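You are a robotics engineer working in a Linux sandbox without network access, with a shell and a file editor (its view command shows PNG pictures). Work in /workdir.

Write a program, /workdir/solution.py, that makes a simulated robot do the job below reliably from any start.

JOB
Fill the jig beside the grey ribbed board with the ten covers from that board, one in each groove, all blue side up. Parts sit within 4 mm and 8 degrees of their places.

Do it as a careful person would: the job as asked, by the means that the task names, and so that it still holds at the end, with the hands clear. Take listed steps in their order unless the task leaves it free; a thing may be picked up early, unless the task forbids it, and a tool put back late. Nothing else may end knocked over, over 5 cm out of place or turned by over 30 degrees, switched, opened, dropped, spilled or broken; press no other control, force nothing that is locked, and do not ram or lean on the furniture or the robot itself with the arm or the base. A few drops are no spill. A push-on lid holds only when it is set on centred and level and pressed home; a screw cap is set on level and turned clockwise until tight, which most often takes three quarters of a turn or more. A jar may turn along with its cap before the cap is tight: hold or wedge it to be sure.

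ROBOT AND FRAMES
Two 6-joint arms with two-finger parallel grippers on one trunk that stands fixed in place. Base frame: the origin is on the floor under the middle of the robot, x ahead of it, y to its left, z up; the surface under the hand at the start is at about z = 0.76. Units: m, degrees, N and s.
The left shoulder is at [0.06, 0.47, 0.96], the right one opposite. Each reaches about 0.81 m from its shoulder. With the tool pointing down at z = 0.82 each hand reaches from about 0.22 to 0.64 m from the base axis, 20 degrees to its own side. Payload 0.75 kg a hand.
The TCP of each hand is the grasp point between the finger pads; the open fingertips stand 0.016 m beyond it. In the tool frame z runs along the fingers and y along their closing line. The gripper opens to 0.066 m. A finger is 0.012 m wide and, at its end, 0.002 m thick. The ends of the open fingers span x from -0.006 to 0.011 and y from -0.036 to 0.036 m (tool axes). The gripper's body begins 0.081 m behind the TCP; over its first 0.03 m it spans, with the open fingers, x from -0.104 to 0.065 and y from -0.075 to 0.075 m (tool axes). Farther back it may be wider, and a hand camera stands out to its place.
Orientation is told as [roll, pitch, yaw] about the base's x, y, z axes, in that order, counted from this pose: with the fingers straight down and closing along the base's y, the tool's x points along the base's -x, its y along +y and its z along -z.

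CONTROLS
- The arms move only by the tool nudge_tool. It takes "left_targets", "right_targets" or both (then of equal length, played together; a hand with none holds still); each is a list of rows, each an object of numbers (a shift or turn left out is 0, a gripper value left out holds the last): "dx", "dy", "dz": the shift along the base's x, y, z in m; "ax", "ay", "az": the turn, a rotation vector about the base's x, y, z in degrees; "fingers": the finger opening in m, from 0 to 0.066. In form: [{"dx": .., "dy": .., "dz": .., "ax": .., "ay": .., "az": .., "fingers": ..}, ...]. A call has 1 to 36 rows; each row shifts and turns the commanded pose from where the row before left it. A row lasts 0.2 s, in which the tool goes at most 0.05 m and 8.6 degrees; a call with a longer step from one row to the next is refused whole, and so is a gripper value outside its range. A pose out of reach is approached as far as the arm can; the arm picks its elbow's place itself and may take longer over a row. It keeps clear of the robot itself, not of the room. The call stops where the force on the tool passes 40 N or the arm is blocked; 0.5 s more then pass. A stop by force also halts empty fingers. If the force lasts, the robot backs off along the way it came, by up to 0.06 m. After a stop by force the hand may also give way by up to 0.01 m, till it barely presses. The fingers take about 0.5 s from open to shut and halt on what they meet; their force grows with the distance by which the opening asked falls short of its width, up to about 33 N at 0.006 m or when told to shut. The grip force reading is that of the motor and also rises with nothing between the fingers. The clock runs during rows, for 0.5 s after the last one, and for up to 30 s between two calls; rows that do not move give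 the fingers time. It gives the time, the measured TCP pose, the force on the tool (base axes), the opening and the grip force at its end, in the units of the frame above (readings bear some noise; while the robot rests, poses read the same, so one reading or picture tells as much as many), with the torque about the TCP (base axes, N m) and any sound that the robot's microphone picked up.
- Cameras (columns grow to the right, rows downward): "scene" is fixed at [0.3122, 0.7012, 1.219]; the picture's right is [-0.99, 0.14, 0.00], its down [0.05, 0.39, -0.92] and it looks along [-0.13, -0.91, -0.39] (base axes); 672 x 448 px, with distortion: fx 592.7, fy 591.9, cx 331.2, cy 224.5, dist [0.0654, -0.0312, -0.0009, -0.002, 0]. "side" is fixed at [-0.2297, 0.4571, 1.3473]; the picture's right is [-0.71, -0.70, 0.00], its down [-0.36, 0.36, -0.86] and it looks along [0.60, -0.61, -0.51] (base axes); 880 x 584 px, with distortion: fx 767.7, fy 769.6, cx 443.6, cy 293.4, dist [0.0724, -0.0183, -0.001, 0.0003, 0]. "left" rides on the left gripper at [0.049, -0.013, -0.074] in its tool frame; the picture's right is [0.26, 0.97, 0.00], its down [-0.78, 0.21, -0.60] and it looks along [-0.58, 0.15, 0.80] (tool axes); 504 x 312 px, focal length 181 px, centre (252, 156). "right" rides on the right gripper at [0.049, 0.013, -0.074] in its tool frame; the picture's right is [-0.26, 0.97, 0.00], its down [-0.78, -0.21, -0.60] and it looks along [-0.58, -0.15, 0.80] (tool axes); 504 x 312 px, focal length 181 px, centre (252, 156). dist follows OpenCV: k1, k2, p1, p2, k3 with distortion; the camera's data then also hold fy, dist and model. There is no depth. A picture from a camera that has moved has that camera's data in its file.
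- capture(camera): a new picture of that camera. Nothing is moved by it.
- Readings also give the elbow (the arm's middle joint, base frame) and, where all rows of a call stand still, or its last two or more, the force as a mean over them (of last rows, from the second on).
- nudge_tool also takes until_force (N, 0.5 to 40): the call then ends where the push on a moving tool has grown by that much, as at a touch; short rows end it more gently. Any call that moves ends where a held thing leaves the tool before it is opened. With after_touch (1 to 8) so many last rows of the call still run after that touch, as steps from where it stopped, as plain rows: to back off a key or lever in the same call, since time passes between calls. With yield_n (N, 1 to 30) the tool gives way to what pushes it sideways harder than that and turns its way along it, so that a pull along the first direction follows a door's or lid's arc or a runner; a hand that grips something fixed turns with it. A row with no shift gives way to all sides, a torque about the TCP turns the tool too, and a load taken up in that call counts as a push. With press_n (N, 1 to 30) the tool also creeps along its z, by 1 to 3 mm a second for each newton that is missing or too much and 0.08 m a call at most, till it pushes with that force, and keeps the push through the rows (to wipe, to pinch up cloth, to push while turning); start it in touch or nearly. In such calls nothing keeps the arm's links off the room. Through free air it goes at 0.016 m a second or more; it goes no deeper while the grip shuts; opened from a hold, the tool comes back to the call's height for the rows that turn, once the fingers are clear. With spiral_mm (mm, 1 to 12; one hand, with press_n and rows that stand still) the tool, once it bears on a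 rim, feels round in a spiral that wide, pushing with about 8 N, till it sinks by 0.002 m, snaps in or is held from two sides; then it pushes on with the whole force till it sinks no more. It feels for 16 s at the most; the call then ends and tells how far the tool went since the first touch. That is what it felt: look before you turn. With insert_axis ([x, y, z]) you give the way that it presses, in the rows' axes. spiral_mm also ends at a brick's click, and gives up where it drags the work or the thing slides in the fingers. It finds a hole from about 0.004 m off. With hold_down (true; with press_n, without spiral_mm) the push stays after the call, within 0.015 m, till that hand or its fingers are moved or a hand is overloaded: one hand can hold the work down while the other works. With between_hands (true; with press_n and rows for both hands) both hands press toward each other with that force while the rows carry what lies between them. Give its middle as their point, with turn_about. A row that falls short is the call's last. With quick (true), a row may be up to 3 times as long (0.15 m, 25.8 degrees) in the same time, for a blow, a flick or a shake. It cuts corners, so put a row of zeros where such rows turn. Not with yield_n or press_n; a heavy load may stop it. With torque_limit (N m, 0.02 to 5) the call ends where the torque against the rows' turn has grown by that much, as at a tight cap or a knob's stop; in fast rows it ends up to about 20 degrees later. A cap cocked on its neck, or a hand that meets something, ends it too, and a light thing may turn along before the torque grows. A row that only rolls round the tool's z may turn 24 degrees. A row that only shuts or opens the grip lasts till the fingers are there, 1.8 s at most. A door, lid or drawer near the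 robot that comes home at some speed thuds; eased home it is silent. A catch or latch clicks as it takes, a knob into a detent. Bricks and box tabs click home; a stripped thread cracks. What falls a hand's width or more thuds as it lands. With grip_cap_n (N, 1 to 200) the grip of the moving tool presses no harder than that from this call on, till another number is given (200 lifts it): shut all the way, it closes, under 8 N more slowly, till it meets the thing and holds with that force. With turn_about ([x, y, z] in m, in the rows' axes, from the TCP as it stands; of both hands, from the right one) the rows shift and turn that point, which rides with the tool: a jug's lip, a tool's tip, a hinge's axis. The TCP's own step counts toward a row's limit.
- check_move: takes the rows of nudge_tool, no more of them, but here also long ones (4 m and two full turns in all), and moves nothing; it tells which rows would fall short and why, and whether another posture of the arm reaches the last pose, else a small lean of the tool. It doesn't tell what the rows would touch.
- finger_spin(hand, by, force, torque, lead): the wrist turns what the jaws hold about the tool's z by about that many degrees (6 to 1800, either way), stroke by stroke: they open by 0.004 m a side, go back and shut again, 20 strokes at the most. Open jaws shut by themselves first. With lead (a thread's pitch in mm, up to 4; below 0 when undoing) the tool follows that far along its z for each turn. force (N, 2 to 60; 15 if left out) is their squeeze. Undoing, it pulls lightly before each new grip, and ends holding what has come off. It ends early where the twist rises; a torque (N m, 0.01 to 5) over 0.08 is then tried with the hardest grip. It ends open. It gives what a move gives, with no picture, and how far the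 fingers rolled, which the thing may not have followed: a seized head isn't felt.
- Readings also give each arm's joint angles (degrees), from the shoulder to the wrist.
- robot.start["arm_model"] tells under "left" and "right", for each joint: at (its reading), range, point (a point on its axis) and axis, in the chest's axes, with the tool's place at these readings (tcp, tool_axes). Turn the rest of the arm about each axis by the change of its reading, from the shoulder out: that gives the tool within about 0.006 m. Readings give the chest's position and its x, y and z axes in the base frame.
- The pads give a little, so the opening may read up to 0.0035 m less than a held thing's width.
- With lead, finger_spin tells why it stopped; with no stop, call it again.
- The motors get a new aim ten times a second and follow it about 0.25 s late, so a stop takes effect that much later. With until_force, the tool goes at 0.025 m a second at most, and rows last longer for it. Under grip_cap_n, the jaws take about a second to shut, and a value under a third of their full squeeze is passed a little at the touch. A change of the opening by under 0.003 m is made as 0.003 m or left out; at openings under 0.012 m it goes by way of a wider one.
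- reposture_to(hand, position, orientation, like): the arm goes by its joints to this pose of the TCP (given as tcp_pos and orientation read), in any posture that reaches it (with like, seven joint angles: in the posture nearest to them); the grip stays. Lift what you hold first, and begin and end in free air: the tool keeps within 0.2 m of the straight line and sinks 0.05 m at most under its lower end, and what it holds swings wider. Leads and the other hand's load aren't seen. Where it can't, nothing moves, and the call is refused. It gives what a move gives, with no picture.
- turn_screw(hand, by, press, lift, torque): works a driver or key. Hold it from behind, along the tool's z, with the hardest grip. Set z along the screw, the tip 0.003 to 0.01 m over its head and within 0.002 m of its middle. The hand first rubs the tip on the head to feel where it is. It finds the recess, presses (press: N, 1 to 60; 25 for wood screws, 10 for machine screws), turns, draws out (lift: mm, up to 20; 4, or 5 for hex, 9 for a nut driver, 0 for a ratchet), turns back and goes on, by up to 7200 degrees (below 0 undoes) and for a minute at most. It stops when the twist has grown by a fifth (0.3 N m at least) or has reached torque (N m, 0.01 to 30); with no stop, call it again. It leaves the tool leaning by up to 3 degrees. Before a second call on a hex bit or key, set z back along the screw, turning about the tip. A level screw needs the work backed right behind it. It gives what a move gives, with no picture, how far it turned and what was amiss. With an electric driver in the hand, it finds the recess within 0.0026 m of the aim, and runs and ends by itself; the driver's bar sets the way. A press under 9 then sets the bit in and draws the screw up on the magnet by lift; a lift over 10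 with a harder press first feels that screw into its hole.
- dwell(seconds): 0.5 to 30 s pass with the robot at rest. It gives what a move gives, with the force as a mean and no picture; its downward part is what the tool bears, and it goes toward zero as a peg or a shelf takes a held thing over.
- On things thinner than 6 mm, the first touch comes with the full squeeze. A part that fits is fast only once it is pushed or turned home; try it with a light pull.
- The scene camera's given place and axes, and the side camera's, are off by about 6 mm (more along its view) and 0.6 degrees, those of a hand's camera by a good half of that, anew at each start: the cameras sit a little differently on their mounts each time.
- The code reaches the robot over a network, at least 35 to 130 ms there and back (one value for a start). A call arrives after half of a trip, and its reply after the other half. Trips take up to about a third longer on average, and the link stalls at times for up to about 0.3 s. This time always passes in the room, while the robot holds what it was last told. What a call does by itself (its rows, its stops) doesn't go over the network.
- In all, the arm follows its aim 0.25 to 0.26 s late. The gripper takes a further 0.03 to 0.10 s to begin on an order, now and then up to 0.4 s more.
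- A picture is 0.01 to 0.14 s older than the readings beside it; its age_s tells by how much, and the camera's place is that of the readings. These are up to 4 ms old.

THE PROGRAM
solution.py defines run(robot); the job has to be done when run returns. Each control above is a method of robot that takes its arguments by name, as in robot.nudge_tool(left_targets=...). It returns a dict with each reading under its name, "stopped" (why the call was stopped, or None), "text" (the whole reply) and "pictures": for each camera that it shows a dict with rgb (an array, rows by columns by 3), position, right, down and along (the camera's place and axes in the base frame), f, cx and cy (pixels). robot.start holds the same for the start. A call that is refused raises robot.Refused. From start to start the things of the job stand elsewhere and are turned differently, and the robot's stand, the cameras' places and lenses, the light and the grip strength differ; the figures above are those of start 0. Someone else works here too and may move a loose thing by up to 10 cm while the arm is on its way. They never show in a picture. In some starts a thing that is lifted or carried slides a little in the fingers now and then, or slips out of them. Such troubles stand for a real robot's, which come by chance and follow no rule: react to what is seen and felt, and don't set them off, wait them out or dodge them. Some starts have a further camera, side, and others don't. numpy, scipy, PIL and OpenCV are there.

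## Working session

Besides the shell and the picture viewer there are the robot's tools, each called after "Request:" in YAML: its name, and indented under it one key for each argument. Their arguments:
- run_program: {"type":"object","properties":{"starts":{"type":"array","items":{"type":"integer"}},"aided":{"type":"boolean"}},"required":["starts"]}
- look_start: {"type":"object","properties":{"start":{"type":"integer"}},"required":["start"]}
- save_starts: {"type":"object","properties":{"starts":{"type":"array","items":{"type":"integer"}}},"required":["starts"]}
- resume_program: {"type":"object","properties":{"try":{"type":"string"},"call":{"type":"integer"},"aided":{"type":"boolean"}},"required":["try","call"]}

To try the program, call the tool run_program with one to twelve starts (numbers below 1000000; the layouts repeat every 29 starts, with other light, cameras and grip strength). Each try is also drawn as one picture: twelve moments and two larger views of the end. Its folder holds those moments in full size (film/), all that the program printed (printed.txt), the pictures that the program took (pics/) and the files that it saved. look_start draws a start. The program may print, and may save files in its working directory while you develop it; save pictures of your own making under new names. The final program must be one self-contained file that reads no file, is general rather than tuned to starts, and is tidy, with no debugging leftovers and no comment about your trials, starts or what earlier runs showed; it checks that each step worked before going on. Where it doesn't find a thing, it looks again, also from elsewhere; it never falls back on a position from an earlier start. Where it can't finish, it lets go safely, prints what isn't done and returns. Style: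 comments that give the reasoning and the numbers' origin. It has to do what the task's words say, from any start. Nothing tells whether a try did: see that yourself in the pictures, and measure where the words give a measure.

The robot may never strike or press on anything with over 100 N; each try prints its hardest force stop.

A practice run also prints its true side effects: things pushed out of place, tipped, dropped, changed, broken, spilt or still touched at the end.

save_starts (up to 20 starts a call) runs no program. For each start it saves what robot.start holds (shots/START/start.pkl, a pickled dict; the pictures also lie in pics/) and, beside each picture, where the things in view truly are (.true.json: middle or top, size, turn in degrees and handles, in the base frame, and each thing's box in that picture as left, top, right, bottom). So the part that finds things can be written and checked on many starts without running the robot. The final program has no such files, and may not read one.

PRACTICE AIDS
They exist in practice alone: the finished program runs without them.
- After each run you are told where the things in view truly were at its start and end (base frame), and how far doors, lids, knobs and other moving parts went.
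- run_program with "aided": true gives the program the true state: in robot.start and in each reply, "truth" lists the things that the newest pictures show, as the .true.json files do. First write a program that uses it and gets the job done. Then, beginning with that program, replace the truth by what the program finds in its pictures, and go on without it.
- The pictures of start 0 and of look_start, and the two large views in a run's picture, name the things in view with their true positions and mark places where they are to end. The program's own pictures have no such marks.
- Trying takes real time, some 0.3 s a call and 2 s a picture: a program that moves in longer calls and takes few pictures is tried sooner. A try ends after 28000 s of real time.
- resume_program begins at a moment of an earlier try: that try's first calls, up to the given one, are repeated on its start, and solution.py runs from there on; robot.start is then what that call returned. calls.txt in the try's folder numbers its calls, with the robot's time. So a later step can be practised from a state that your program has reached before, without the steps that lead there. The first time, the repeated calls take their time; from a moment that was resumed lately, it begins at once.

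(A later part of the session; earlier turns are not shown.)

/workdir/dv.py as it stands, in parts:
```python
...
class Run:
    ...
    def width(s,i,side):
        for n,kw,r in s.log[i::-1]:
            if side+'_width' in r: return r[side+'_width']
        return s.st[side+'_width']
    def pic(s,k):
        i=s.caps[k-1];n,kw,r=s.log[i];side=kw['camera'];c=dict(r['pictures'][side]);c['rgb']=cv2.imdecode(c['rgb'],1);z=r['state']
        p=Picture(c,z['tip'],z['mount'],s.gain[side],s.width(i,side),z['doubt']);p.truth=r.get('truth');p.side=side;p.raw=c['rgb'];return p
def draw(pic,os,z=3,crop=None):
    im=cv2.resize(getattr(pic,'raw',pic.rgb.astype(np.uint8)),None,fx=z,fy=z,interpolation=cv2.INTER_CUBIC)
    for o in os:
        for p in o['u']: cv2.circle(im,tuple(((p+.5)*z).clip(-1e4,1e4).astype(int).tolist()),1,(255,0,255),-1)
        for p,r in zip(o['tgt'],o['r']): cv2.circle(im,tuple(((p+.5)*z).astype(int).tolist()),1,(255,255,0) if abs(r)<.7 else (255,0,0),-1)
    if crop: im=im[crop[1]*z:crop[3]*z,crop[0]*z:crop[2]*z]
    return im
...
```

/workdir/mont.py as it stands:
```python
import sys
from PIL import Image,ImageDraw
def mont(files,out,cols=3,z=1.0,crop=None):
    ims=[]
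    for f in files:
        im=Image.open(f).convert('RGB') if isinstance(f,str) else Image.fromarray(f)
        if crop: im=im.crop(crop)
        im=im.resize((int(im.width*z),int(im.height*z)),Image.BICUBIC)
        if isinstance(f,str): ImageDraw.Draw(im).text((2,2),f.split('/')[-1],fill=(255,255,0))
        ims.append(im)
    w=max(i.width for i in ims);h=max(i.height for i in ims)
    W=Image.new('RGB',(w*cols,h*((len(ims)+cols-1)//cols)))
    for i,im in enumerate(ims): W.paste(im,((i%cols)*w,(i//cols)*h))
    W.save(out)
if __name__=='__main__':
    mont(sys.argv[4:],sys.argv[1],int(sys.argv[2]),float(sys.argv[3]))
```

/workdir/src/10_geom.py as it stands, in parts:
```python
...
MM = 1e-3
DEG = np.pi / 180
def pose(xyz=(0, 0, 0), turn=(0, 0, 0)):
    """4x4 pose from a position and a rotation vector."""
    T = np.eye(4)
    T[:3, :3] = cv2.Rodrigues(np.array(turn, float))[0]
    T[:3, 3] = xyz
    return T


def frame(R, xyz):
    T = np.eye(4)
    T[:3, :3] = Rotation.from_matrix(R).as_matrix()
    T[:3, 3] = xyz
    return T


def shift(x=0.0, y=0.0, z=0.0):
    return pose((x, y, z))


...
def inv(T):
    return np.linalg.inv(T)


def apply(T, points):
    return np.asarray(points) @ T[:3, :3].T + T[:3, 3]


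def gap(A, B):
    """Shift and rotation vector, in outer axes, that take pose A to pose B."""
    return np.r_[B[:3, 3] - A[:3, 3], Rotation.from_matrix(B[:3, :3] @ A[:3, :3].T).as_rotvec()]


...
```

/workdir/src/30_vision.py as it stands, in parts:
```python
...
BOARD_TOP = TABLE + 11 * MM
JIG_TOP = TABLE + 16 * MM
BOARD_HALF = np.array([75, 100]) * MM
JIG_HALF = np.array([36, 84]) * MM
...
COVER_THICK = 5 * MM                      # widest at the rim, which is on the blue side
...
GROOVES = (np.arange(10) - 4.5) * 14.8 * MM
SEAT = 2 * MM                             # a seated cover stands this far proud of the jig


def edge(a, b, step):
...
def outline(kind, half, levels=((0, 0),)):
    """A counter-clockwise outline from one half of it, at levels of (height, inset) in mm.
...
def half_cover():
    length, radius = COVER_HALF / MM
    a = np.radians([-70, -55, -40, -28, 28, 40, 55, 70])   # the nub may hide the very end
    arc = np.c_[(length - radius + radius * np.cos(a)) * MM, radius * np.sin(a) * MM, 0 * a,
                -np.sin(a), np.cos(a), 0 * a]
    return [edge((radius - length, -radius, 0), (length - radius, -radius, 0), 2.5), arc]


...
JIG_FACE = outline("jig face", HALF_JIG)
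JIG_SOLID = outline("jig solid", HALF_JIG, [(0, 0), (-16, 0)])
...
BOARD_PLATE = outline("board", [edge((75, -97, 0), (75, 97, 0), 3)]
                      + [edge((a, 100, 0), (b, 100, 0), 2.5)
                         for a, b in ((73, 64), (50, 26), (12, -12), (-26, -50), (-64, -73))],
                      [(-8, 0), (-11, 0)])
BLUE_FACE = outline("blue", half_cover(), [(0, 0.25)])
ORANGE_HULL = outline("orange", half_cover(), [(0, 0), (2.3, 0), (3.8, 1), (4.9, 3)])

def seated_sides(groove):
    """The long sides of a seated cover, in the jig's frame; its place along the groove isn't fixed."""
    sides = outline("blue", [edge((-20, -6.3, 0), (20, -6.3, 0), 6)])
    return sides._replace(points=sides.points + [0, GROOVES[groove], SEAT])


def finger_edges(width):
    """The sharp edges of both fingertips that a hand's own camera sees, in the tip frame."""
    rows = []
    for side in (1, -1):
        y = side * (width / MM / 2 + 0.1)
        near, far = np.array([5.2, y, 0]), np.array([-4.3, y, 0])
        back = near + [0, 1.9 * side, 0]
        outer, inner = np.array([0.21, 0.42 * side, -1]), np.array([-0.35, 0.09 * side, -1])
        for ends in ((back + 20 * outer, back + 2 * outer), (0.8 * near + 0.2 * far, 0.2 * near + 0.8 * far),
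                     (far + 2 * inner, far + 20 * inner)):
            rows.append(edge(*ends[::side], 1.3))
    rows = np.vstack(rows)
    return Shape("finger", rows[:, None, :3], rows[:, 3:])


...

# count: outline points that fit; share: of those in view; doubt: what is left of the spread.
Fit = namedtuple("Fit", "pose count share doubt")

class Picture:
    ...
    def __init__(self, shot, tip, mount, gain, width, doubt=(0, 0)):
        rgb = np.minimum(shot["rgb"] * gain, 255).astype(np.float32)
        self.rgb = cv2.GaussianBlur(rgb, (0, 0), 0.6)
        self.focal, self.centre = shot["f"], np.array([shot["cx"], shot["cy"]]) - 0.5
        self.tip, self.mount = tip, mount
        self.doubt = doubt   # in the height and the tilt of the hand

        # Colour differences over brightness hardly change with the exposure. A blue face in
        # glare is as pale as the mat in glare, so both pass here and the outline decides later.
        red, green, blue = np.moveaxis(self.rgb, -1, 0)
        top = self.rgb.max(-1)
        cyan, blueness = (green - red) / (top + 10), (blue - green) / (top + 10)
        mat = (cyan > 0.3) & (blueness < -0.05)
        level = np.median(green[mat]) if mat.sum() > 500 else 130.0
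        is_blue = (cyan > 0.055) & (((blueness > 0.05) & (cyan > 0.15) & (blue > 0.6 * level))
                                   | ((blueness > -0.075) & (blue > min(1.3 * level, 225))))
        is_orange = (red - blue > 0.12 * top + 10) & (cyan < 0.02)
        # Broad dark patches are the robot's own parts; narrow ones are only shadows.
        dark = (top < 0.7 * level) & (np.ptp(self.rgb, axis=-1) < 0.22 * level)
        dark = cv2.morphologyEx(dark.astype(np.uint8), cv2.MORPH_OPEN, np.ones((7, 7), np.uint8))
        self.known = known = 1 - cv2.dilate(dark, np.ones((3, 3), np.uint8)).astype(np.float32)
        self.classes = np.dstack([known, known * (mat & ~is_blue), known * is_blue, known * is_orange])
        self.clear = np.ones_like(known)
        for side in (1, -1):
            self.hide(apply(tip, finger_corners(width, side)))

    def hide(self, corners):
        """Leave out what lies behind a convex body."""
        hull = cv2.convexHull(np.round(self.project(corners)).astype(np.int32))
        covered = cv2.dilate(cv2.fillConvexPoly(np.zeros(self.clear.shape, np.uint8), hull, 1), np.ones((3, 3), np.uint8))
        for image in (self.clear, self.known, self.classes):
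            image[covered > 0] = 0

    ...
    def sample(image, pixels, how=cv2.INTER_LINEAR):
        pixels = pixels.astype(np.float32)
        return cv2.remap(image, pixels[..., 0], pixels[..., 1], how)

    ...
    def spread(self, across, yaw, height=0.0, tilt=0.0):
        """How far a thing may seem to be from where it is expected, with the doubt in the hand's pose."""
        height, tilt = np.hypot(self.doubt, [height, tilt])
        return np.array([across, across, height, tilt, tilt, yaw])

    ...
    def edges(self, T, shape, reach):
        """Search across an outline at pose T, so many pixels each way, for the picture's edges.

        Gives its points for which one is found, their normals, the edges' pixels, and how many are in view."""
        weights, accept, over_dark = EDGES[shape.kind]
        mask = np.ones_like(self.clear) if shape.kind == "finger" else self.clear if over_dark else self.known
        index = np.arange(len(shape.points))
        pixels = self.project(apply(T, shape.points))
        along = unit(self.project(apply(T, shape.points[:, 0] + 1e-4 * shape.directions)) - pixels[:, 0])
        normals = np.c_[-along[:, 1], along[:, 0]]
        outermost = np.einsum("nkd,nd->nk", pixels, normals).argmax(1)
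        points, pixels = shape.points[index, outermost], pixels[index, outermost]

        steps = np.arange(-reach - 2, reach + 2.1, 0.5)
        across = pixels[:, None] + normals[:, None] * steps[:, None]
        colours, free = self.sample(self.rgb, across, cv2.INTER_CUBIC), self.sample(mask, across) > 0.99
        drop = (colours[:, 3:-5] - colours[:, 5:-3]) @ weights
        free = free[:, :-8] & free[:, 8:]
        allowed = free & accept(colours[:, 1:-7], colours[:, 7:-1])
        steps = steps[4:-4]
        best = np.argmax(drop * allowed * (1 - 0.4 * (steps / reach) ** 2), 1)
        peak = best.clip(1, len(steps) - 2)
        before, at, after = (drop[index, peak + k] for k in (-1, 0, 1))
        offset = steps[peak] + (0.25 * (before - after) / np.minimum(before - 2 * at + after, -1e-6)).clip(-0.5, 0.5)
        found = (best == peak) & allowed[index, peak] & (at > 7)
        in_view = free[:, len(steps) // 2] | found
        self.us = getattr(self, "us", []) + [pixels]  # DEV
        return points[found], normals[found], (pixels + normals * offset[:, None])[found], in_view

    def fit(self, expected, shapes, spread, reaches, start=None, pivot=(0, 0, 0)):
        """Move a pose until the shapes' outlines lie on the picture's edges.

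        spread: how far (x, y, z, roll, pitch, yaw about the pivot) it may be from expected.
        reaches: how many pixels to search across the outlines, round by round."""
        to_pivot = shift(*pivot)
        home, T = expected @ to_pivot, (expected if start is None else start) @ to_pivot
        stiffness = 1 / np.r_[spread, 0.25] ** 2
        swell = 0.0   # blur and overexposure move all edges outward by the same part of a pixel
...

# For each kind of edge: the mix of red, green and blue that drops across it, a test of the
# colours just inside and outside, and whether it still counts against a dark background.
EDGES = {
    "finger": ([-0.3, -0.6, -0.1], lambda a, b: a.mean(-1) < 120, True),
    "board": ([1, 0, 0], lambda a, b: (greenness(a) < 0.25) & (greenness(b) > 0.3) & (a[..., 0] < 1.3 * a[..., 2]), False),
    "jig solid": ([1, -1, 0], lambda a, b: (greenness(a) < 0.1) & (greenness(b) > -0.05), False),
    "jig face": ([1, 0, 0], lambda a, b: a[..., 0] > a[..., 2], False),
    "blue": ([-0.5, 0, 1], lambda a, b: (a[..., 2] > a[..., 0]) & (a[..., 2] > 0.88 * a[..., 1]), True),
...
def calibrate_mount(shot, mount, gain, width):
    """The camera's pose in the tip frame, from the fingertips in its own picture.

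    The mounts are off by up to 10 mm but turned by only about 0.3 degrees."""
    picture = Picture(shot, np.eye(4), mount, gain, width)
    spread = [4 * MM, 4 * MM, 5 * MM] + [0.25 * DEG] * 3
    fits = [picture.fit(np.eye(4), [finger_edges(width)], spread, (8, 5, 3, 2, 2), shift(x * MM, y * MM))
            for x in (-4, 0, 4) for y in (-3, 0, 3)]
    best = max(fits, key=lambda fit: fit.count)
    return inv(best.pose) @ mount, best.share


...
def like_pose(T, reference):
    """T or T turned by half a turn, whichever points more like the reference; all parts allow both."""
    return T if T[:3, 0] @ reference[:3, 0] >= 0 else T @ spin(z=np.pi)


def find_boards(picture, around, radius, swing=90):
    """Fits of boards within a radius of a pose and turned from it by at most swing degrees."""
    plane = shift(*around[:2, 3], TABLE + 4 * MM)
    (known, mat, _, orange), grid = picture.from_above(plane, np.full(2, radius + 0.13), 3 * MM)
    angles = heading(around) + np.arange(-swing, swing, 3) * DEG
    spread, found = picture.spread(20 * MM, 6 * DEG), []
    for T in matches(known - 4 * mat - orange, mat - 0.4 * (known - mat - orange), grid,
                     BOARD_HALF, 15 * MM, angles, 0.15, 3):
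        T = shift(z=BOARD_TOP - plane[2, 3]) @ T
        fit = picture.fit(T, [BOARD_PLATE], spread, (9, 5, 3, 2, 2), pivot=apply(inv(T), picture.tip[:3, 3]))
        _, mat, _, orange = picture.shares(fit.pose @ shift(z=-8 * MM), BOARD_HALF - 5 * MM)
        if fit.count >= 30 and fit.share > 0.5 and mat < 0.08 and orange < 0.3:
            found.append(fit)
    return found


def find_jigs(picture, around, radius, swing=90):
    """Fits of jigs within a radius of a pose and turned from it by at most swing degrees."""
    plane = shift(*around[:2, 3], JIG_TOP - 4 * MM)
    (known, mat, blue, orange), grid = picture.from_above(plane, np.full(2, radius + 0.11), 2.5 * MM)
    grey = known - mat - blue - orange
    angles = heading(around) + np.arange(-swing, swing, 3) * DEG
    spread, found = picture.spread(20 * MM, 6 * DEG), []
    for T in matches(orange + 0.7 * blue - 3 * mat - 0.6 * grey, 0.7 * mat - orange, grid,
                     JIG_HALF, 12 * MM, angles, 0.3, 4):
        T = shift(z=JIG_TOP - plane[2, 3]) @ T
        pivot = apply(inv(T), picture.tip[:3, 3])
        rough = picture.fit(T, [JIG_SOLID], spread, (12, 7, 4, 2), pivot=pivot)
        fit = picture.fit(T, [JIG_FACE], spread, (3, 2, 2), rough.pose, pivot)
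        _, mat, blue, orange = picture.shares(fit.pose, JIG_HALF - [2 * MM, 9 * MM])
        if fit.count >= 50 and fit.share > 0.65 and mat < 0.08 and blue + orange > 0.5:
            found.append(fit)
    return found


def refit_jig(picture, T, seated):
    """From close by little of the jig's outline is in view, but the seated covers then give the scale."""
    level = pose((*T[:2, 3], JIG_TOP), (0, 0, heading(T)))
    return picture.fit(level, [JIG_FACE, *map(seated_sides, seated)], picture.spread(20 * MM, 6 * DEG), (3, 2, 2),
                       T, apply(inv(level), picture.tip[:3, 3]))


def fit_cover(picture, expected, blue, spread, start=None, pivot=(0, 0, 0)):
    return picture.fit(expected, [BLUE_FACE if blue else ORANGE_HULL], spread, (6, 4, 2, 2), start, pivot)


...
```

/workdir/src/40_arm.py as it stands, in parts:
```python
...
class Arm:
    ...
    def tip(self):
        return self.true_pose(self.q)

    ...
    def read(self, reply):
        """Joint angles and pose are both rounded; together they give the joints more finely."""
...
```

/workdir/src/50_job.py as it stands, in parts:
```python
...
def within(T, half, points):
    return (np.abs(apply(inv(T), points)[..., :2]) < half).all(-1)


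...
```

```bash
cd /workdir && cp -r src src_015 && python3 - <<'E'
import re
s=open('src/30_vision.py').read()

# --- shapes
a=s.index('def seated_sides(groove):');b=s.index('def finger_edges(width):')
s=s[:a]+'''# A piece of what is fitted: its pose on the whole, and how far (x, y, z, roll, pitch, yaw) it may be from there.
Part = namedtuple("Part", "shape place slack", defaults=(np.eye(4), np.zeros(6)))


def seated_part(groove):
    """A cover in its groove, in the jig's frame. It has 2 mm of play lengthwise, and it can roll
    about the centre of its belly's curve, which lies above its face."""
    return Part(outline("blue", half_cover(), [(-ROLL_AXIS / MM, 0.25)]), shift(0, GROOVES[groove], SEAT + ROLL_AXIS),
                np.array([2 * MM, 0.15 * MM, 0.1 * MM, 5 * DEG, 0.2 * DEG, 0.3 * DEG]))


def resting_part(place, blue):
    """A cover that lies level on the board's ribs."""
    return Part(BLUE_FACE if blue else ORANGE_HULL, place,
                np.array([3 * MM, 3 * MM, 0.15 * MM, 1 * DEG, 0.3 * DEG, 4 * DEG]))


'''+s[b:]
s=s.replace('''SEAT = 2 * MM                             # a seated cover stands this far proud of the jig
''','''SEAT = 2 * MM                             # a seated cover stands this far proud of the jig
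ROLL_AXIS = 4.3 * MM
''')
s=s.replace('''# count: outline points that fit; share: of those in view; doubt: what is left of the spread.
Fit = namedtuple("Fit", "pose count share doubt")''','''# count: outline points that fit; share: of those in view; doubt: what is left of the spread;
# parts: the same for each part, with its pose counted from its place.
Fit = namedtuple("Fit", "pose count share doubt parts")''')
a=s.index('    def fit(self, expected, shapes');b=s.index('# For each kind of edge')
s=s[:a]+'''    def fit(self, expected, parts, spread, reaches, start=None, pivot=(0, 0, 0)):
        """Move a pose, and the parts within their slack, until their outlines lie on the picture's edges.

        spread: how far (x, y, z, roll, pitch, yaw about the pivot) the pose may be from expected.
        reaches: how many pixels to search across the outlines, round by round."""
        # The unknowns, six to a row: the whole's offset, each part's, and for each kind of edge
        # the part of a pixel by which blur and overexposure move it outward.
        prior = np.array([spread, *(part.slack for part in parts), np.full(len(EDGES), 0.25)])
        unknowns = np.zeros_like(prior)
        home, from_pivot = expected @ shift(*pivot), inv(shift(*pivot))
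        if start is not None:
            unknowns[0] = gap(np.eye(4), inv(home) @ start @ shift(*pivot))

        def poses():
            whole, *offsets = (pose(row[:3], row[3:]) for row in unknowns[:-1])
            return home @ whole, [home @ whole @ from_pivot @ part.place @ T for part, T in zip(parts, offsets)]

        camera = self.camera
        for reach in reaches:
            self.us = []  # DEV
            found = [self.edges(T, part.shape, reach) for part, T in zip(parts, poses()[1])]
            points, normals, targets, in_view = zip(*found)
            owner = np.repeat(np.arange(len(parts)), [len(own) for own in points])
            kind = np.array([list(EDGES).index(part.shape.kind) for part in parts])[owner]
            normals, targets, rows = np.vstack(normals), np.vstack(targets), np.arange(len(owner))
            for _ in range(3):
                whole, placed = poses()
                world = np.vstack([apply(T, own) for T, own in zip(placed, points)])
                X = apply(inv(camera), world)
                depth = np.maximum(X[:, 2:], MM)
                miss = np.sum((X[:, :2] / depth * self.focal + self.centre - targets) * normals, 1) + unknowns[-1, kind]
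                slope = np.c_[normals, -np.sum(normals * X[:, :2] / depth, 1)] * self.focal / depth @ camera[:3, :3].T
                J = np.zeros((len(rows), *prior.shape))
                for row, T in ((0, np.broadcast_to(whole, (len(rows), 4, 4))), (1 + owner, np.array(placed)[owner])):
                    lever = np.stack([slope, np.cross(world - T[:, :3, 3], slope)], 1)
                    J[rows, row] = (lever @ T[:, :3, :3]).reshape(-1, 6)
                J[rows, -1, kind] = 1
                J = (J * prior).reshape(len(rows), prior.size)
                weight = 0.25 / (max(0.12 * reach, 0.3) ** 2 + miss ** 2)   # Cauchy; neighbours err alike, hence 0.25
                covariance = inv(J.T @ (J * weight[:, None]) + np.eye(prior.size))
                step = covariance @ (J.T @ (weight * miss) + (unknowns / np.maximum(prior, 1e-9)).ravel())
                unknowns -= step.reshape(prior.shape) * prior
        doubts = np.sqrt(np.diag(covariance)).reshape(prior.shape) * prior
        counts = np.bincount(owner[np.abs(miss) < 0.7], minlength=len(parts))
        seen = np.array([own.sum() for own in in_view])
        self.debug = dict(u=np.vstack(self.us), tgt=targets, r=miss, grow=unknowns[-1])  # DEV
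        each = [Fit(pose(row[:3], row[3:]), count, count / max(total, 1), doubt, ())
                for row, count, total, doubt in zip(unknowns[1:], counts, seen, doubts[1:])]
        return Fit(poses()[0] @ from_pivot, counts.sum(), counts.sum() / max(seen.sum(), 1), doubts[0], each)


'''+s[b:]
s=s.replace('[finger_edges(width)]','[Part(finger_edges(width))]').replace('[BOARD_PLATE]','[Part(BOARD_PLATE)]').replace('[JIG_SOLID]','[Part(JIG_SOLID)]').replace('[JIG_FACE]','[Part(JIG_FACE)]')
s=s.replace('[JIG_FACE, *map(seated_sides, seated)]','[Part(JIG_FACE), *map(seated_part, seated)]').replace('[BLUE_FACE if blue else ORANGE_HULL]','[Part(BLUE_FACE if blue else ORANGE_HULL)]')
open('src/30_vision.py','w').write(s)
E
cat > k1.py <<'E'
"""board fits: plate alone against plate + covers, compared with a rigid fit of everything at its true place"""
from dv import *
import time
def truth_state(R):
    """for every capture: the latest truth of board, jig and covers"""
    out={};tr={};k=0
    for t in R.st.get('truth') or []: upd(tr,t)
    for i,(n,kw,r) in enumerate(R.log):
        for t in r.get('truth') or []: upd(tr,t)
        if n=='capture':
            k+=1;out[k]=dict(tr,covers=[t for t in r.get('truth') or [] if 'moulded' in t['name']])
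    return out
def upd(tr,t):
    if 'number eight' in t['name']: tr['jig']=pose((*t['centre'][:2],JIG_TOP),(0,0,t['yaw']*DEG))
    if t['name']=='ribbed board' and t['centre'][1]<.3: tr['board']=pose((*t['centre'][:2],BOARD_TOP),(0,0,t['yaw']*DEG))
def hide_held(R,k,p):
    w=R.width(R.caps[k-1],p.side)
    if 8.5*MM<w<12.6*MM: p.hide(apply(p.tip,[[x,y,z] for x in(-30*MM,48*MM) for y in(-8*MM,8*MM) for z in(-6*MM,4*MM)]));return True
def ht(p,f,top):
    """height of the tip over a fitted top and the tilt"""
    X=inv(f.pose)@p.tip
    return np.r_[(X[2,3]+top-p.tip[2,3])/MM,np.cross(f.pose[:3,2],[0,0,1])[:2]/DEG]
if __name__=='__main__':
  for name in sys.argv[1:]:
    R=Run(name);S=truth_state(R)
    for k in S:
        p=R.pic(k);B=S[k]['board']
        if p.tip[2,2]>-.5 or not within(B,BOARD_HALF,p.tip[:3,3]) or p.tip[2,3]>.83 or hide_held(R,k,p): continue
        p.doubt=np.hypot(p.doubt,[2.2*MM,1.8*DEG])
        parts=[resting_part(inv(B)@pose((*t['centre'][:2],BOARD_TOP+(t['tilt']<90)*COVER_THICK),(0,0,t['yaw']*DEG)),t['tilt']<90) for t in S[k]['covers'] if within(B,BOARD_HALF,t['centre']) and t['tilt'] in(0,180) and t['centre'][2]<.7745]
        fs=find_boards(p,B,.04,40)
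        f0=max(fs,key=lambda f:f.count) if fs else None
        t0=time.time();pv=apply(inv(B),p.tip[:3,3]);sp=p.spread(20*MM,6*DEG)
        f1=p.fit(B,[Part(BOARD_PLATE)]+parts,sp,(7,4,2,2),like_pose(f0.pose,B) if f0 else B,pv);t0=time.time()-t0
        f2=p.fit(B,parts,sp,(2,2),f1.pose,pv) if parts else f1
        f2=p.fit(B,[q._replace(place=q.place@g.pose) for q,g in zip(parts,f1.parts[1:])],sp,(2,2),f1.pose,pv) if parts else f1
        print(name[4:],k,p.side[0],len(parts),'plate',f0 and (f0.count,round(f0.share,2),ht(p,f0,BOARD_TOP).round(1),round(f0.doubt[2]/MM,1)),'joint',f1.count,round(f1.share,2),ht(p,f1,BOARD_TOP).round(1),round(f1.doubt[2]/MM,1),'covers',ht(p,f2,BOARD_TOP).round(1),round(f2.doubt[2]/MM,1),p.debug['grow'][4:].round(2))
E
python3 k1.py 015_start4 015_start5 2>&1 | sed 's/np.float64//g;s/np.int64//g;s/array//g' | head -50
```

```text
start4 3 r 10 plate ((40), (0.6), ([-0.8, -3. ,  0.3]), (1.5)) joint 63 0.2 [-1.8 -2.2 -0.3] 1.3 covers [-0.2 -0.3 -0. ] 2.6 [0.01 0.  ]
start4 4 r 10 plate None joint 210 0.69 [ 1.9 -2.1  0.5] 0.8 covers [ 2.  -0.7  0.6] 0.8 [ 0.24 -0.13]
start4 7 r 10 plate ((68), (0.94), ([ 0.5, -0.4,  0.6]), (0.8)) joint 379 0.98 [ 0.6 -0.5  0.5] 0.3 covers [ 0.3 -1.1  0.6] 0.8 [ 0.24 -0.19]
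start4 8 r 10 plate ((70), (0.92), ([-0.1, -0.1,  0.4]), (0.3)) joint 372 0.97 [ 0.1 -0.2  0.2] 0.2 covers [ 1.  -0.7  0.2] 0.5 [ 0.3  -0.16]
start4 23 l 9 plate ((56), (0.93), ([ 0. , -0.9, -1.3]), (2.7)) joint 263 0.96 [ 2.2 -0.1 -1.9] 0.7 covers [ 2.3 -0.4 -2.1] 0.8 [ 0.47 -0.5 ]
start4 28 l 8 plate ((52), (1.0), ([ 0.1,  0.7, -0.2]), (1.5)) joint 264 0.96 [-0.1  0.7 -0.4] 0.5 covers [ 0.5  0.7 -0.5] 0.8 [ 0.36 -0.22]
start4 33 l 7 plate ((66), (0.99), ([-1.4,  0.8, -0.5]), (0.3)) joint 258 0.99 [-1.4  0.8 -0.3] 0.3 covers [-0.8  0.9 -0.2] 0.8 [0.33 0.01]
start4 49 l 5 plate ((59), (0.83), ([ 0.7, -0.4, -0.8]), (1.0)) joint 200 0.87 [ 1.2 -0.7 -1.1] 0.6 covers [ 1.2  0.4 -0.8] 0.9 [0.28 0.07]
start4 76 r 4 plate ((94), (0.9), ([-0.6, -0.7, -0.4]), (1.5)) joint 249 0.91 [-0.2 -0.8 -0.5] 0.7 covers [ 0.2 -0.7 -0.2] 0.9 [0.24 0.03]
start4 87 l 4 plate ((84), (0.76), ([ 1. ,  0.6, -1.8]), (0.5)) joint 288 0.88 [ 1.1  0.4 -1.9] 0.4 covers [ 1.4 -0.5 -0.7] 0.6 [ 0.44 -0.08]
start4 88 l 4 plate ((73), (0.62), ([ 0.1, -0.3, -0.3]), (0.7)) joint 253 0.88 [ 1.8 -0.1 -1.4] 0.5 covers [ 1.9 -0.4  0.2] 0.8 [ 0.3  -0.12]
start5 3 r 10 plate ((88), (0.72), ([-1.2, -2.2, -0.7]), (2.4)) joint 390 0.9 [-0.4 -2.3 -0.5] 0.8 covers [ 0.1 -2.3 -0.7] 1.0 [ 0.36 -0.06]
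start5 4 r 10 plate ((85), (0.69), ([-2.6,  0. , -2.2]), (0.8)) joint 418 0.87 [ 0.3 -0.9 -0.6] 0.6 covers [ 0.2 -0.3 -0.3] 0.6 [ 0.31 -0.18]
start5 10 r 9 plate ((66), (0.87), ([-3.1, -0.1, -0.4]), (0.3)) joint 291 0.95 [-3.  -0.2 -0.7] 0.2 covers [-2.2 -1.2 -0.4] 0.7 [ 0.27 -0.08]
start5 17 r 8 plate ((59), (0.7), ([-0. , -0.2,  0. ]), (2.5)) joint 193 0.65 [-1.  -0.9 -1.4] 1.1 covers [-1.4 -0.6 -2.4] 1.3 [ 0.14 -0.14]
start5 22 r 7 plate ((39), (0.7), ([ 0. , -1.6,  0.5]), (2.3)) joint 74 0.23 [ 1.7 -2.2  0. ] 1.8 covers [-0.1 -0.4 -0.3] 2.3 [0.03 0.  ]
start5 23 r 7 plate ((31), (0.56), ([ 0. , -0.6,  0.7]), (2.3)) joint 52 0.19 [ 1.7 -1.2  0.3] 1.9 covers [-0.1  0.  -0.1] 2.3 [ 0.01 -0.01]
start5 26 r 7 plate ((63), (0.75), ([-3.8, -1.7, -1.3]), (0.8)) joint 318 0.92 [-4.5 -1.  -1.5] 0.5 covers [-4.  -1.  -1.4] 0.7 [ 0.37 -0.33]
start5 27 r 7 plate ((61), (0.69), ([-3.8, -1.4, -0.7]), (0.9)) joint 314 0.89 [-3.7 -0.  -0.8] 0.5 covers [-3.3 -0.1 -0.7] 0.6 [ 0.38 -0.38]
start5 37 l 6 plate ((81), (0.84), ([ 0.1, -0.5, -0.6]), (0.9)) joint 274 0.93 [ 0.7 -0.3 -0.3] 0.5 covers [ 1.3  0.  -0.7] 0.6 [ 0.36 -0.43]
start5 38 l 6 plate ((69), (0.84), ([-0.1, -0.1, -0.3]), (0.5)) joint 283 0.92 [-0.1 -0.1 -0.3] 0.4 covers [-0.5  0.1 -0.2] 0.8 [ 0.1  -0.28]
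start5 47 r 5 plate ((94), (0.72), ([-1.3, -1.7,  0.7]), (1.0)) joint 135 0.48 [-1.  -1.6  0.1] 0.6 covers [-0.8 -0.7 -0.1] 2.2 [ 0.03 -0.  ]
start5 48 r 5 plate ((87), (0.74), ([-1.8, -0.4,  0.8]), (0.9)) joint 124 0.5 [-1.4 -0.2  0.1] 0.5 covers [-0.2 -0.2  0.1] 2.1 [ 0.01 -0.  ]
start5 53 l 4 plate ((85), (0.96), ([-1.1, -0.4,  0.4]), (1.0)) joint 192 0.97 [-1.2 -0.4  0.4] 0.7 covers [-1.  -0.4  0.2] 1.0 [ 0.08 -0.19]
start5 54 l 4 plate ((71), (0.83), ([ 0. , -0.1,  0. ]), (1.6)) joint 198 0.92 [-0.5  0.   0.2] 0.7 covers [-0.7  0.4  0.7] 0.9 [ 0.2 -0.1]
start5 64 l 3 plate ((108), (0.86), ([ 0.4, -0.7,  0.3]), (0.6)) joint 230 0.91 [ 0.4 -0.7  0.3] 0.5 covers [ 0.3 -0.4  1. ] 1.0 [ 0.13 -0.34]
start5 67 r 3 plate ((85), (0.97), ([-1.4,  1.2, -1.1]), (2.1)) joint 208 0.98 [-2.   1.4 -0.9] 0.8 covers [-1.7  0.6 -0.2] 0.8 [ 0.28 -0.27]
start5 68 r 3 plate ((79), (0.96), ([-1. ,  0.4,  0.2]), (1.7)) joint 209 0.96 [-2.   0.5  0.5] 0.7 covers [-1.9 -0.   1. ] 0.8 [ 0.28 -0.19]
start5 73 l 2 plate ((64), (0.91), ([ 0.4, -0.3, -0.7]), (0.4)) joint 137 0.93 [ 0.3 -0.2 -0.8] 0.3 covers [ 0.1  1.2 -1.7] 1.3 [0.   0.08]
start5 74 l 2 plate ((91), (0.92), ([ 0.1,  0.1, -0. ]), (0.4)) joint 158 0.95 [ 0.   0.1 -0.1] 0.3 covers [-0.3  0.7 -0.1] 1.0 [0.   0.03]
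start5 86 l 1 plate ((74), (0.95), ([-0.7, -0.4, -0.1]), (0.6)) joint 131 0.96 [-0.8 -0.5 -0. ] 0.5 covers [-1.2 -0.2  0.2] 1.1 [0.   0.03]
```

```bash
cd /workdir && cat > k2.py <<'E'
from k1 import *
ims=[]
for name,k in (('015_start4',3),('015_start5',22),('015_start5',47),('015_start5',17)):
    R=Run(name);S=truth_state(R);p=R.pic(k);B=S[k]['board'];p.doubt=np.hypot(p.doubt,[2.2*MM,1.8*DEG])
    parts=[resting_part(inv(B)@pose((*t['centre'][:2],BOARD_TOP+(t['tilt']<90)*COVER_THICK),(0,0,t['yaw']*DEG)),t['tilt']<90) for t in S[k]['covers'] if within(B,BOARD_HALF,t['centre']) and t['tilt'] in(0,180) and t['centre'][2]<.7745]
    fs=find_boards(p,B,.04,40);f0=max(fs,key=lambda f:f.count)
    pv=apply(inv(B),p.tip[:3,3]);sp=p.spread(20*MM,6*DEG)
    f1=p.fit(B,[Part(BOARD_PLATE)]+parts,sp,(7,4,2,2),like_pose(f0.pose,B),pv)
    print(gap(B,like_pose(f0.pose,B))/U,gap(B,f1.pose)/U)
    ims.append(draw(p,[p.debug],2,(50,0,450,200)))
mont(ims,'v/k2.png',cols=2)
E
python3 k2.py
```

```text
[-17.03   9.38   3.28   2.99  -0.5    6.44] [-16.12  10.24   3.19   2.17   0.15   6.02]
[-19.67  17.21   1.02   1.59  -0.43  -3.09] [-18.66  17.64   0.62   2.19   0.05  -4.04]
[-17.36  15.95   0.72   1.72  -0.62  -4.88] [-16.39  16.     0.62   1.55  -0.04  -4.62]
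[-10.    14.74   0.14   0.17  -0.04  -3.27] [-3.92 14.5   2.48  0.83  1.44 -3.87]
```

View /workdir/v/k2.png

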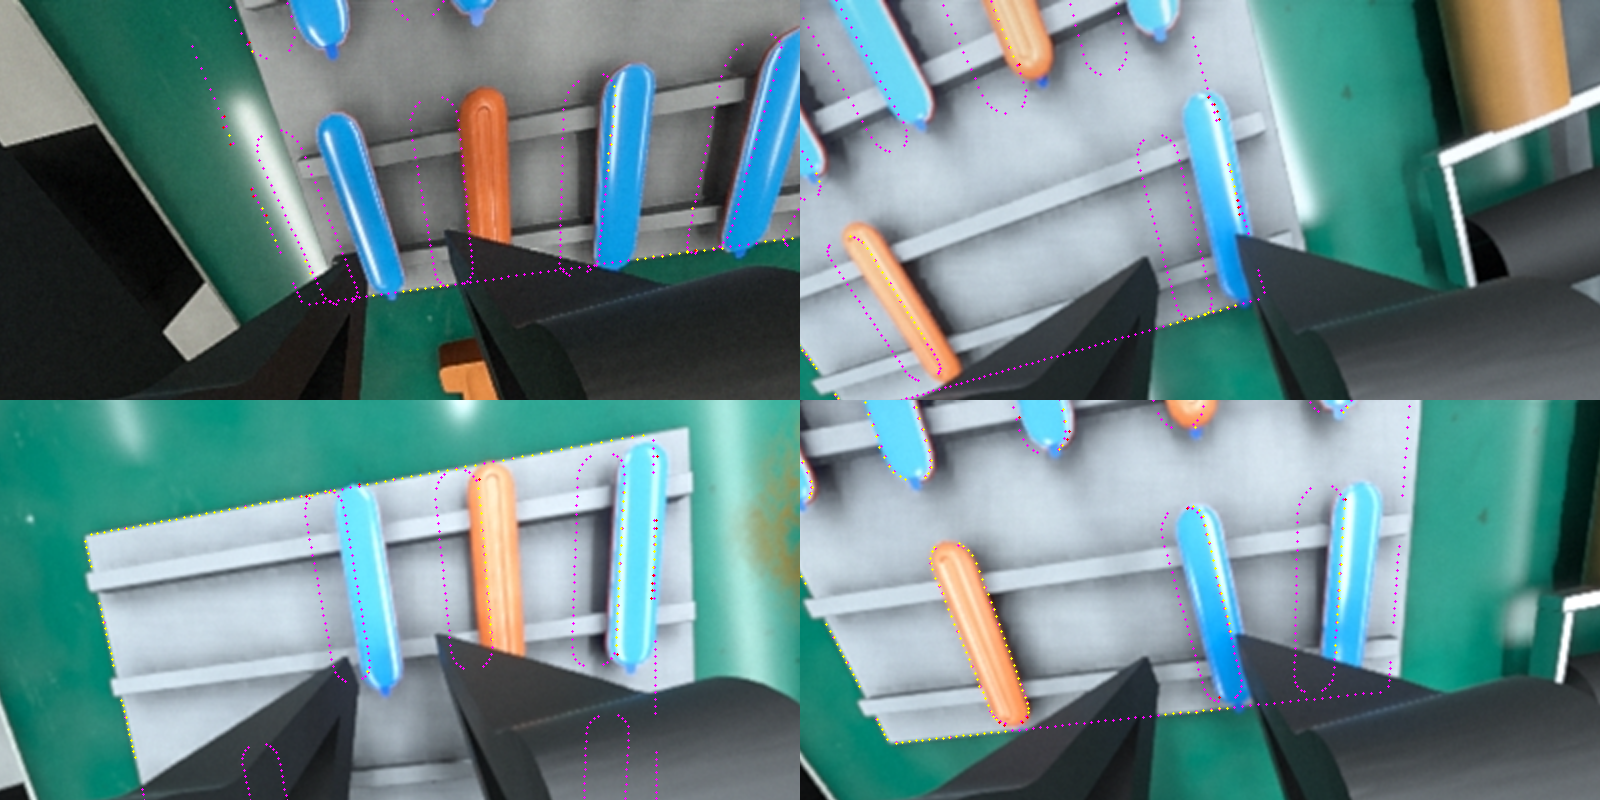

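```bash
cd /workdir && python3 - <<'E'
s=open('src/30_vision.py').read()
s=s.replace('''        self.rgb = cv2.GaussianBlur(rgb, (0, 0), 0.6)
''','''        self.rgb, self.blurred = (cv2.GaussianBlur(rgb, (0, 0), sigma) for sigma in (0.6, 1.8))
''')
s=s.replace('''        steps = np.arange(-reach - 2, reach + 2.1, 0.5)
        across = pixels[:, None] + normals[:, None] * steps[:, None]
        colours, free = self.sample(self.rgb, across, cv2.INTER_CUBIC), self.sample(mask, across) > 0.99
''','''        # A wide search goes by broad edges, so as not to be caught by highlights.
        image, step = (self.blurred, 1.0) if reach > 8 else (self.rgb, 0.5)
        steps = np.arange(-reach / step - 4, reach / step + 4.1) * step
        across = pixels[:, None] + normals[:, None] * steps[:, None]
        colours, free = self.sample(image, across, cv2.INTER_CUBIC), self.sample(mask, across) > 0.99
''')
s=s.replace('''        offset = steps[peak] + (0.25 * (before - after) / np.minimum(before - 2 * at + after, -1e-6)).clip(-0.5, 0.5)
''','''        offset = steps[peak] + step * (0.5 * (before - after) / np.minimum(before - 2 * at + after, -1e-6)).clip(-1, 1)
''')
open('src/30_vision.py','w').write(s)
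E
cat > k3.py <<'E'
from k1 import *
res=[]
for name in ['015_start%d'%i for i in (1,2,4,5,6,7)]:
    R=Run(name);S=truth_state(R)
    for k in S:
        p=R.pic(k);B=S[k]['board']
        if p.tip[2,2]>-.5 or not within(B,BOARD_HALF,p.tip[:3,3]) or p.tip[2,3]>.83 or hide_held(R,k,p): continue
        p.doubt=np.hypot(p.doubt,[2.2*MM,1.8*DEG])
        parts=[resting_part(inv(B)@pose((*t['centre'][:2],BOARD_TOP+(t['tilt']<90)*COVER_THICK),(0,0,t['yaw']*DEG)),t['tilt']<90) for t in S[k]['covers'] if within(B,BOARD_HALF,t['centre']) and t['tilt'] in(0,180) and t['centre'][2]<.7745]
        fs=find_boards(p,B,.04,40)
        pv=apply(inv(B),p.tip[:3,3]);sp=p.spread(20*MM,6*DEG);t0=time.time()
        F=[]
        for T in [like_pose(f.pose,B) for f in fs[:1]]+[B]*(2-len(fs[:1])):
            r=p.fit(B,[Part(BOARD_PLATE)]+[q._replace(slack=0*q.slack) for q in parts],sp,(24,16,10),T,pv)
            F.append(p.fit(B,[Part(BOARD_PLATE)]+parts,sp,(6,3,2,2),r.pose,pv))
        f=max(F,key=lambda f:f.count)
        res.append([F[0].share,F[1].share,f.share,f.doubt[2]/MM,time.time()-t0])
        if min(g.share for g in F)<.8: print(name[4:],k,p.side[0],len(parts),len(fs),[(int(g.count),round(float(g.share),2)) for g in F],ht(p,f,BOARD_TOP).round(1),round(f.doubt[2]/MM,1),(gap(B,f.pose)/U).round())
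res=np.array(res);print(len(res),np.percentile(res,[0,5,50,95,100],axis=0))
E
python3 k3.py
```

```text
start6 39 r 4 1 [(46, 0.24), (169, 0.97)] [-1.8 -0.3 -0.3] 0.9 [-2.  4.  2.  0.  0.  3.]
start7 19 l 7 1 [(64, 0.21), (260, 0.98)] [-0.7 -0.2  0.2] 0.6 [ -4. -11.   1.   0.  -0.  -2.]
97 [[0.21 0.81 0.81 0.21 0.03]
 [0.84 0.86 0.86 0.24 0.03]
 [0.93 0.93 0.94 0.54 0.05]
 [0.98 0.98 0.98 0.94 0.16]
 [0.98 0.99 0.99 1.26 0.56]]
```

```bash
cd /workdir && cat > k4.py <<'E'
from k1 import *
def seated(S,J):
    out={}
    for t in S['covers']:
        x,y,z=apply(inv(J),t['centre'])/MM
        if abs(x)<6 and abs(y)<75 and z<1.5 and t['tilt']<60: out[int(np.abs(GROOVES/MM-y).argmin())]=t['tilt']
    return out
def track(p,J,gs,starts):
    pv=apply(inv(J),p.tip[:3,3]);sp=p.spread(20*MM,6*DEG);F=[]
    for T,re in starts:
        r=p.fit(J,[Part(JIG_SOLID)],sp,re,T,pv)
        F.append(p.fit(J,[Part(JIG_FACE),*map(seated_part,gs)],sp,(4,3,2,2),r.pose,pv));F[-1]=(F[-1],p.debug)
    return F
if __name__=='__main__':
  res=[]
  for name in ['015_start%d'%i for i in (1,2,4,5,6,7)]+['016_start2','016_start7','014_start0']:
    R=Run(name);S=truth_state(R)
    for k in S:
        p=R.pic(k);J=S[k]['jig']
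        if p.tip[2,2]>-.5 or not within(J,JIG_HALF,p.tip[:3,3]) or p.tip[2,3]>.90: continue
        hide_held(R,k,p)
        p.doubt=np.hypot(p.doubt,[1.2*MM,1*DEG])
        gs=seated(S[k],J)
        fs=find_jigs(p,J,.04);t0=time.time()
        F=[f for f,d in track(p,J,gs,[(like_pose(fs[0].pose,J) if fs else J,(4,2)),(J,(24,16,10,6,3)),(J@shift(y=10*MM),(24,16,10,6,3)),(J@shift(y=-10*MM),(24,16,10,6,3))])]
        f=max(F,key=lambda f:f.count)
        res.append([*(g.share for g in F),f.share,f.parts[0].share,f.parts[0].count,f.doubt[2]/MM,time.time()-t0])
        if F[1].share<.8 or F[0].count<f.count-8: print(name[2:],k,p.side[0],len(gs),len(fs),round(p.tip[2,3]/MM-778),[(int(g.count),round(float(g.share),2)) for g in F],ht(p,f,JIG_TOP).round(1),round(f.doubt[2]/MM,1),(gap(J,f.pose)/U).round())
  res=np.array(res);print(len(res));print(np.percentile(res,[0,5,50,95,100],axis=0))
E
python3 k4.py
```

```text
5_start2 27 r 4 1 4 [(259, 0.81), (150, 0.58), (261, 0.82), (148, 0.58)] [ 1.  -0.4 -0.2] 0.2 [-5.  8. -1.  0.  0.  2.]
5_start2 28 r 4 0 5 [(25, 0.09), (132, 0.57), (248, 0.84), (133, 0.57)] [ 0.5 -0.   0.3] 0.2 [-4.  8. -0.  0. -0.  2.]
5_start2 33 r 5 1 3 [(303, 0.85), (187, 0.61), (303, 0.85), (187, 0.61)] [ 0.6 -0.2 -0.1] 0.1 [-5.  8. -1.  0.  0.  3.]
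5_start4 11 r 0 0 3 [(2, 0.04), (48, 0.98), (48, 0.98), (48, 0.98)] [ 0.1 -0.  -0.3] 0.6 [-4. 13. -1.  0.  0.  8.]
5_start4 26 l 0 1 4 [(58, 0.79), (36, 0.48), (58, 0.79), (28, 0.36)] [ 0.4 -0.   0.8] 0.5 [ 5. 15.  0. -0. -1.  7.]
5_start4 35 l 2 1 27 [(133, 0.9), (24, 0.18), (24, 0.15), (24, 0.18)] [ 0.8 -0.9  0.4] 0.6 [ 5. 17. -0.  1. -0.  7.]
5_start4 36 l 2 0 4 [(20, 0.15), (64, 0.61), (65, 0.62), (44, 0.4)] [-0.6  0.6 -0.6] 0.6 [-1. 16.  0. -1.  1.  6.]
5_start4 41 l 2 0 25 [(48, 0.3), (38, 0.2), (46, 0.25), (44, 0.23)] [ 0.7 -0.  -0.7] 1.3 [ 0.  5. -2.  0.  1.  6.]
5_start4 52 l 2 1 28 [(142, 0.88), (24, 0.16), (77, 0.44), (15, 0.12)] [ 0.1  0.  -0.2] 0.6 [ 4. 16. -0.  0.  0.  7.]
5_start4 53 l 2 0 4 [(16, 0.13), (52, 0.5), (100, 0.91), (54, 0.52)] [ 0.3 -0.3  0.2] 0.6 [ 4. 16. -0.  0. -0.  7.]
5_start4 91 l 2 0 29 [(50, 0.29), (87, 0.52), (87, 0.53), (87, 0.53)] [ 1.  -0.3  0.6] 0.9 [-10.  16.  -0.   0.  -1.   6.]
5_start5 84 r 8 1 3 [(450, 0.91), (120, 0.31), (56, 0.14), (222, 0.59)] [-0.2 -0.2  0.1] 0.3 [-3. 15.  0.  0. -0. -3.]
5_start5 96 r 9 1 2 [(480, 0.9), (150, 0.36), (54, 0.12), (150, 0.34)] [-0.5 -0.2  0.1] 0.4 [-3. 16.  0.  0. -0. -3.]
5_start6 12 r 1 0 3 [(49, 0.53), (85, 0.84), (87, 0.84), (86, 0.85)] [0.4 0.4 0.5] 0.7 [-5.  2. -0. -0. -1.  4.]
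5_start6 31 r 5 1 31 [(255, 0.76), (254, 0.76), (153, 0.53), (254, 0.76)] [-0.3 -0.8 -0. ] 0.3 [-4.  1.  1.  1. -0.  4.]
5_start6 32 r 5 1 4 [(211, 0.71), (211, 0.71), (128, 0.61), (220, 0.74)] [-0.2 -0.5 -0.2] 0.3 [-5.  1.  0.  0.  0.  4.]
5_start6 37 l 6 1 26 [(264, 0.77), (266, 0.77), (267, 0.78), (122, 0.31)] [ 1.  -2.4 -0.3] 0.3 [ 1.  6. -1.  2.  0.  1.]
5_start6 41 r 6 1 30 [(300, 0.78), (303, 0.79), (192, 0.59), (303, 0.79)] [-1.7  0.6  0.1] 0.2 [-1.  0.  2. -1. -0.  4.]
5_start6 42 r 6 1 2 [(273, 0.79), (270, 0.78), (172, 0.61), (274, 0.8)] [-0.6  0.1 -0.2] 0.2 [-1.  1.  1. -0.  0.  4.]
5_start6 48 r 7 1 3 [(338, 0.82), (328, 0.8), (234, 0.64), (328, 0.8)] [ 0.2 -0.3 -0.4] 0.2 [-3. -1. -0.  0.  0.  4.]
5_start7 22 l 3 1 28 [(262, 0.92), (150, 0.5), (58, 0.22), (259, 0.91)] [-3.   2.2 -1.6] 0.4 [ -9. -15.   5.  -2.   2.  -2.]
5_start7 23 l 3 1 11 [(223, 0.84), (150, 0.54), (64, 0.24), (236, 0.85)] [-0.7  1.7 -1.3] 0.4 [-10. -14.   3.  -2.   1.  -3.]
5_start7 24 l 3 1 7 [(219, 0.84), (159, 0.57), (65, 0.24), (226, 0.87)] [-0.5  1.4 -1. ] 0.5 [ -9. -15.   2.  -1.   1.  -3.]
5_start7 45 l 6 1 17 [(419, 0.93), (67, 0.16), (80, 0.19), (417, 0.92)] [-0.6 -0.4 -0. ] 0.2 [ -9. -14.   0.   0.   0.  -2.]
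5_start7 82 r 8 1 3 [(297, 0.75), (402, 0.95), (298, 0.76), (401, 0.95)] [ 0.6 -0.1 -0.1] 0.2 [-0.  3. -1.  0.  0.  0.]
241
[[  0.04   0.16   0.12   0.12   0.3    0.     0.     0.13   0.04]
 [  0.79   0.57   0.25   0.47   0.82   0.78  60.     0.16   0.04]
 [  0.94   0.94   0.93   0.93   0.94   0.96 110.     0.32   0.08]
 [  0.99   0.99   0.99   0.99   0.99   1.   186.     1.13   0.33]
 [  1.     1.     1.     1.     1.     1.   192.     1.6    1.25]]
```

```bash
cd /workdir && cat > k5.py <<'E'
from k4 import *
ims=[]
for name,k in (('015_start4',36),('015_start4',41),('015_start4',91),('015_start6',32)):
    R=Run(name);S=truth_state(R);p=R.pic(k);J=S[k]['jig'];hide_held(R,k,p);p.doubt=np.hypot(p.doubt,[1.2*MM,1*DEG])
    F=track(p,J,seated(S[k],J),[(J@shift(y=y*MM),(24,16,10,6,3)) for y in(0,-8,8,-16,16,-24,24)])
    print([(int(f.count),round(float(f.share),2)) for f,d in F])
    f,d=max(F,key=lambda f:f[0].count)
    ims.append(draw(p,[d],2,(50,0,450,200)))
mont(ims,'v/k2.png',cols=2)
E
python3 k5.py
```

```text
[(64, 0.61), (37, 0.34), (64, 0.61), (43, 0.39), (66, 0.63), (64, 0.61), (21, 0.16)]
[(38, 0.2), (81, 0.51), (46, 0.26), (48, 0.3), (40, 0.21), (45, 0.29), (81, 0.51)]
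[(87, 0.52), (42, 0.23), (87, 0.52), (138, 1.0), (87, 0.52), (138, 1.0), (41, 0.22)]
[(211, 0.71), (211, 0.71), (127, 0.6), (212, 0.71), (126, 0.6), (81, 0.23), (131, 0.62)]
```

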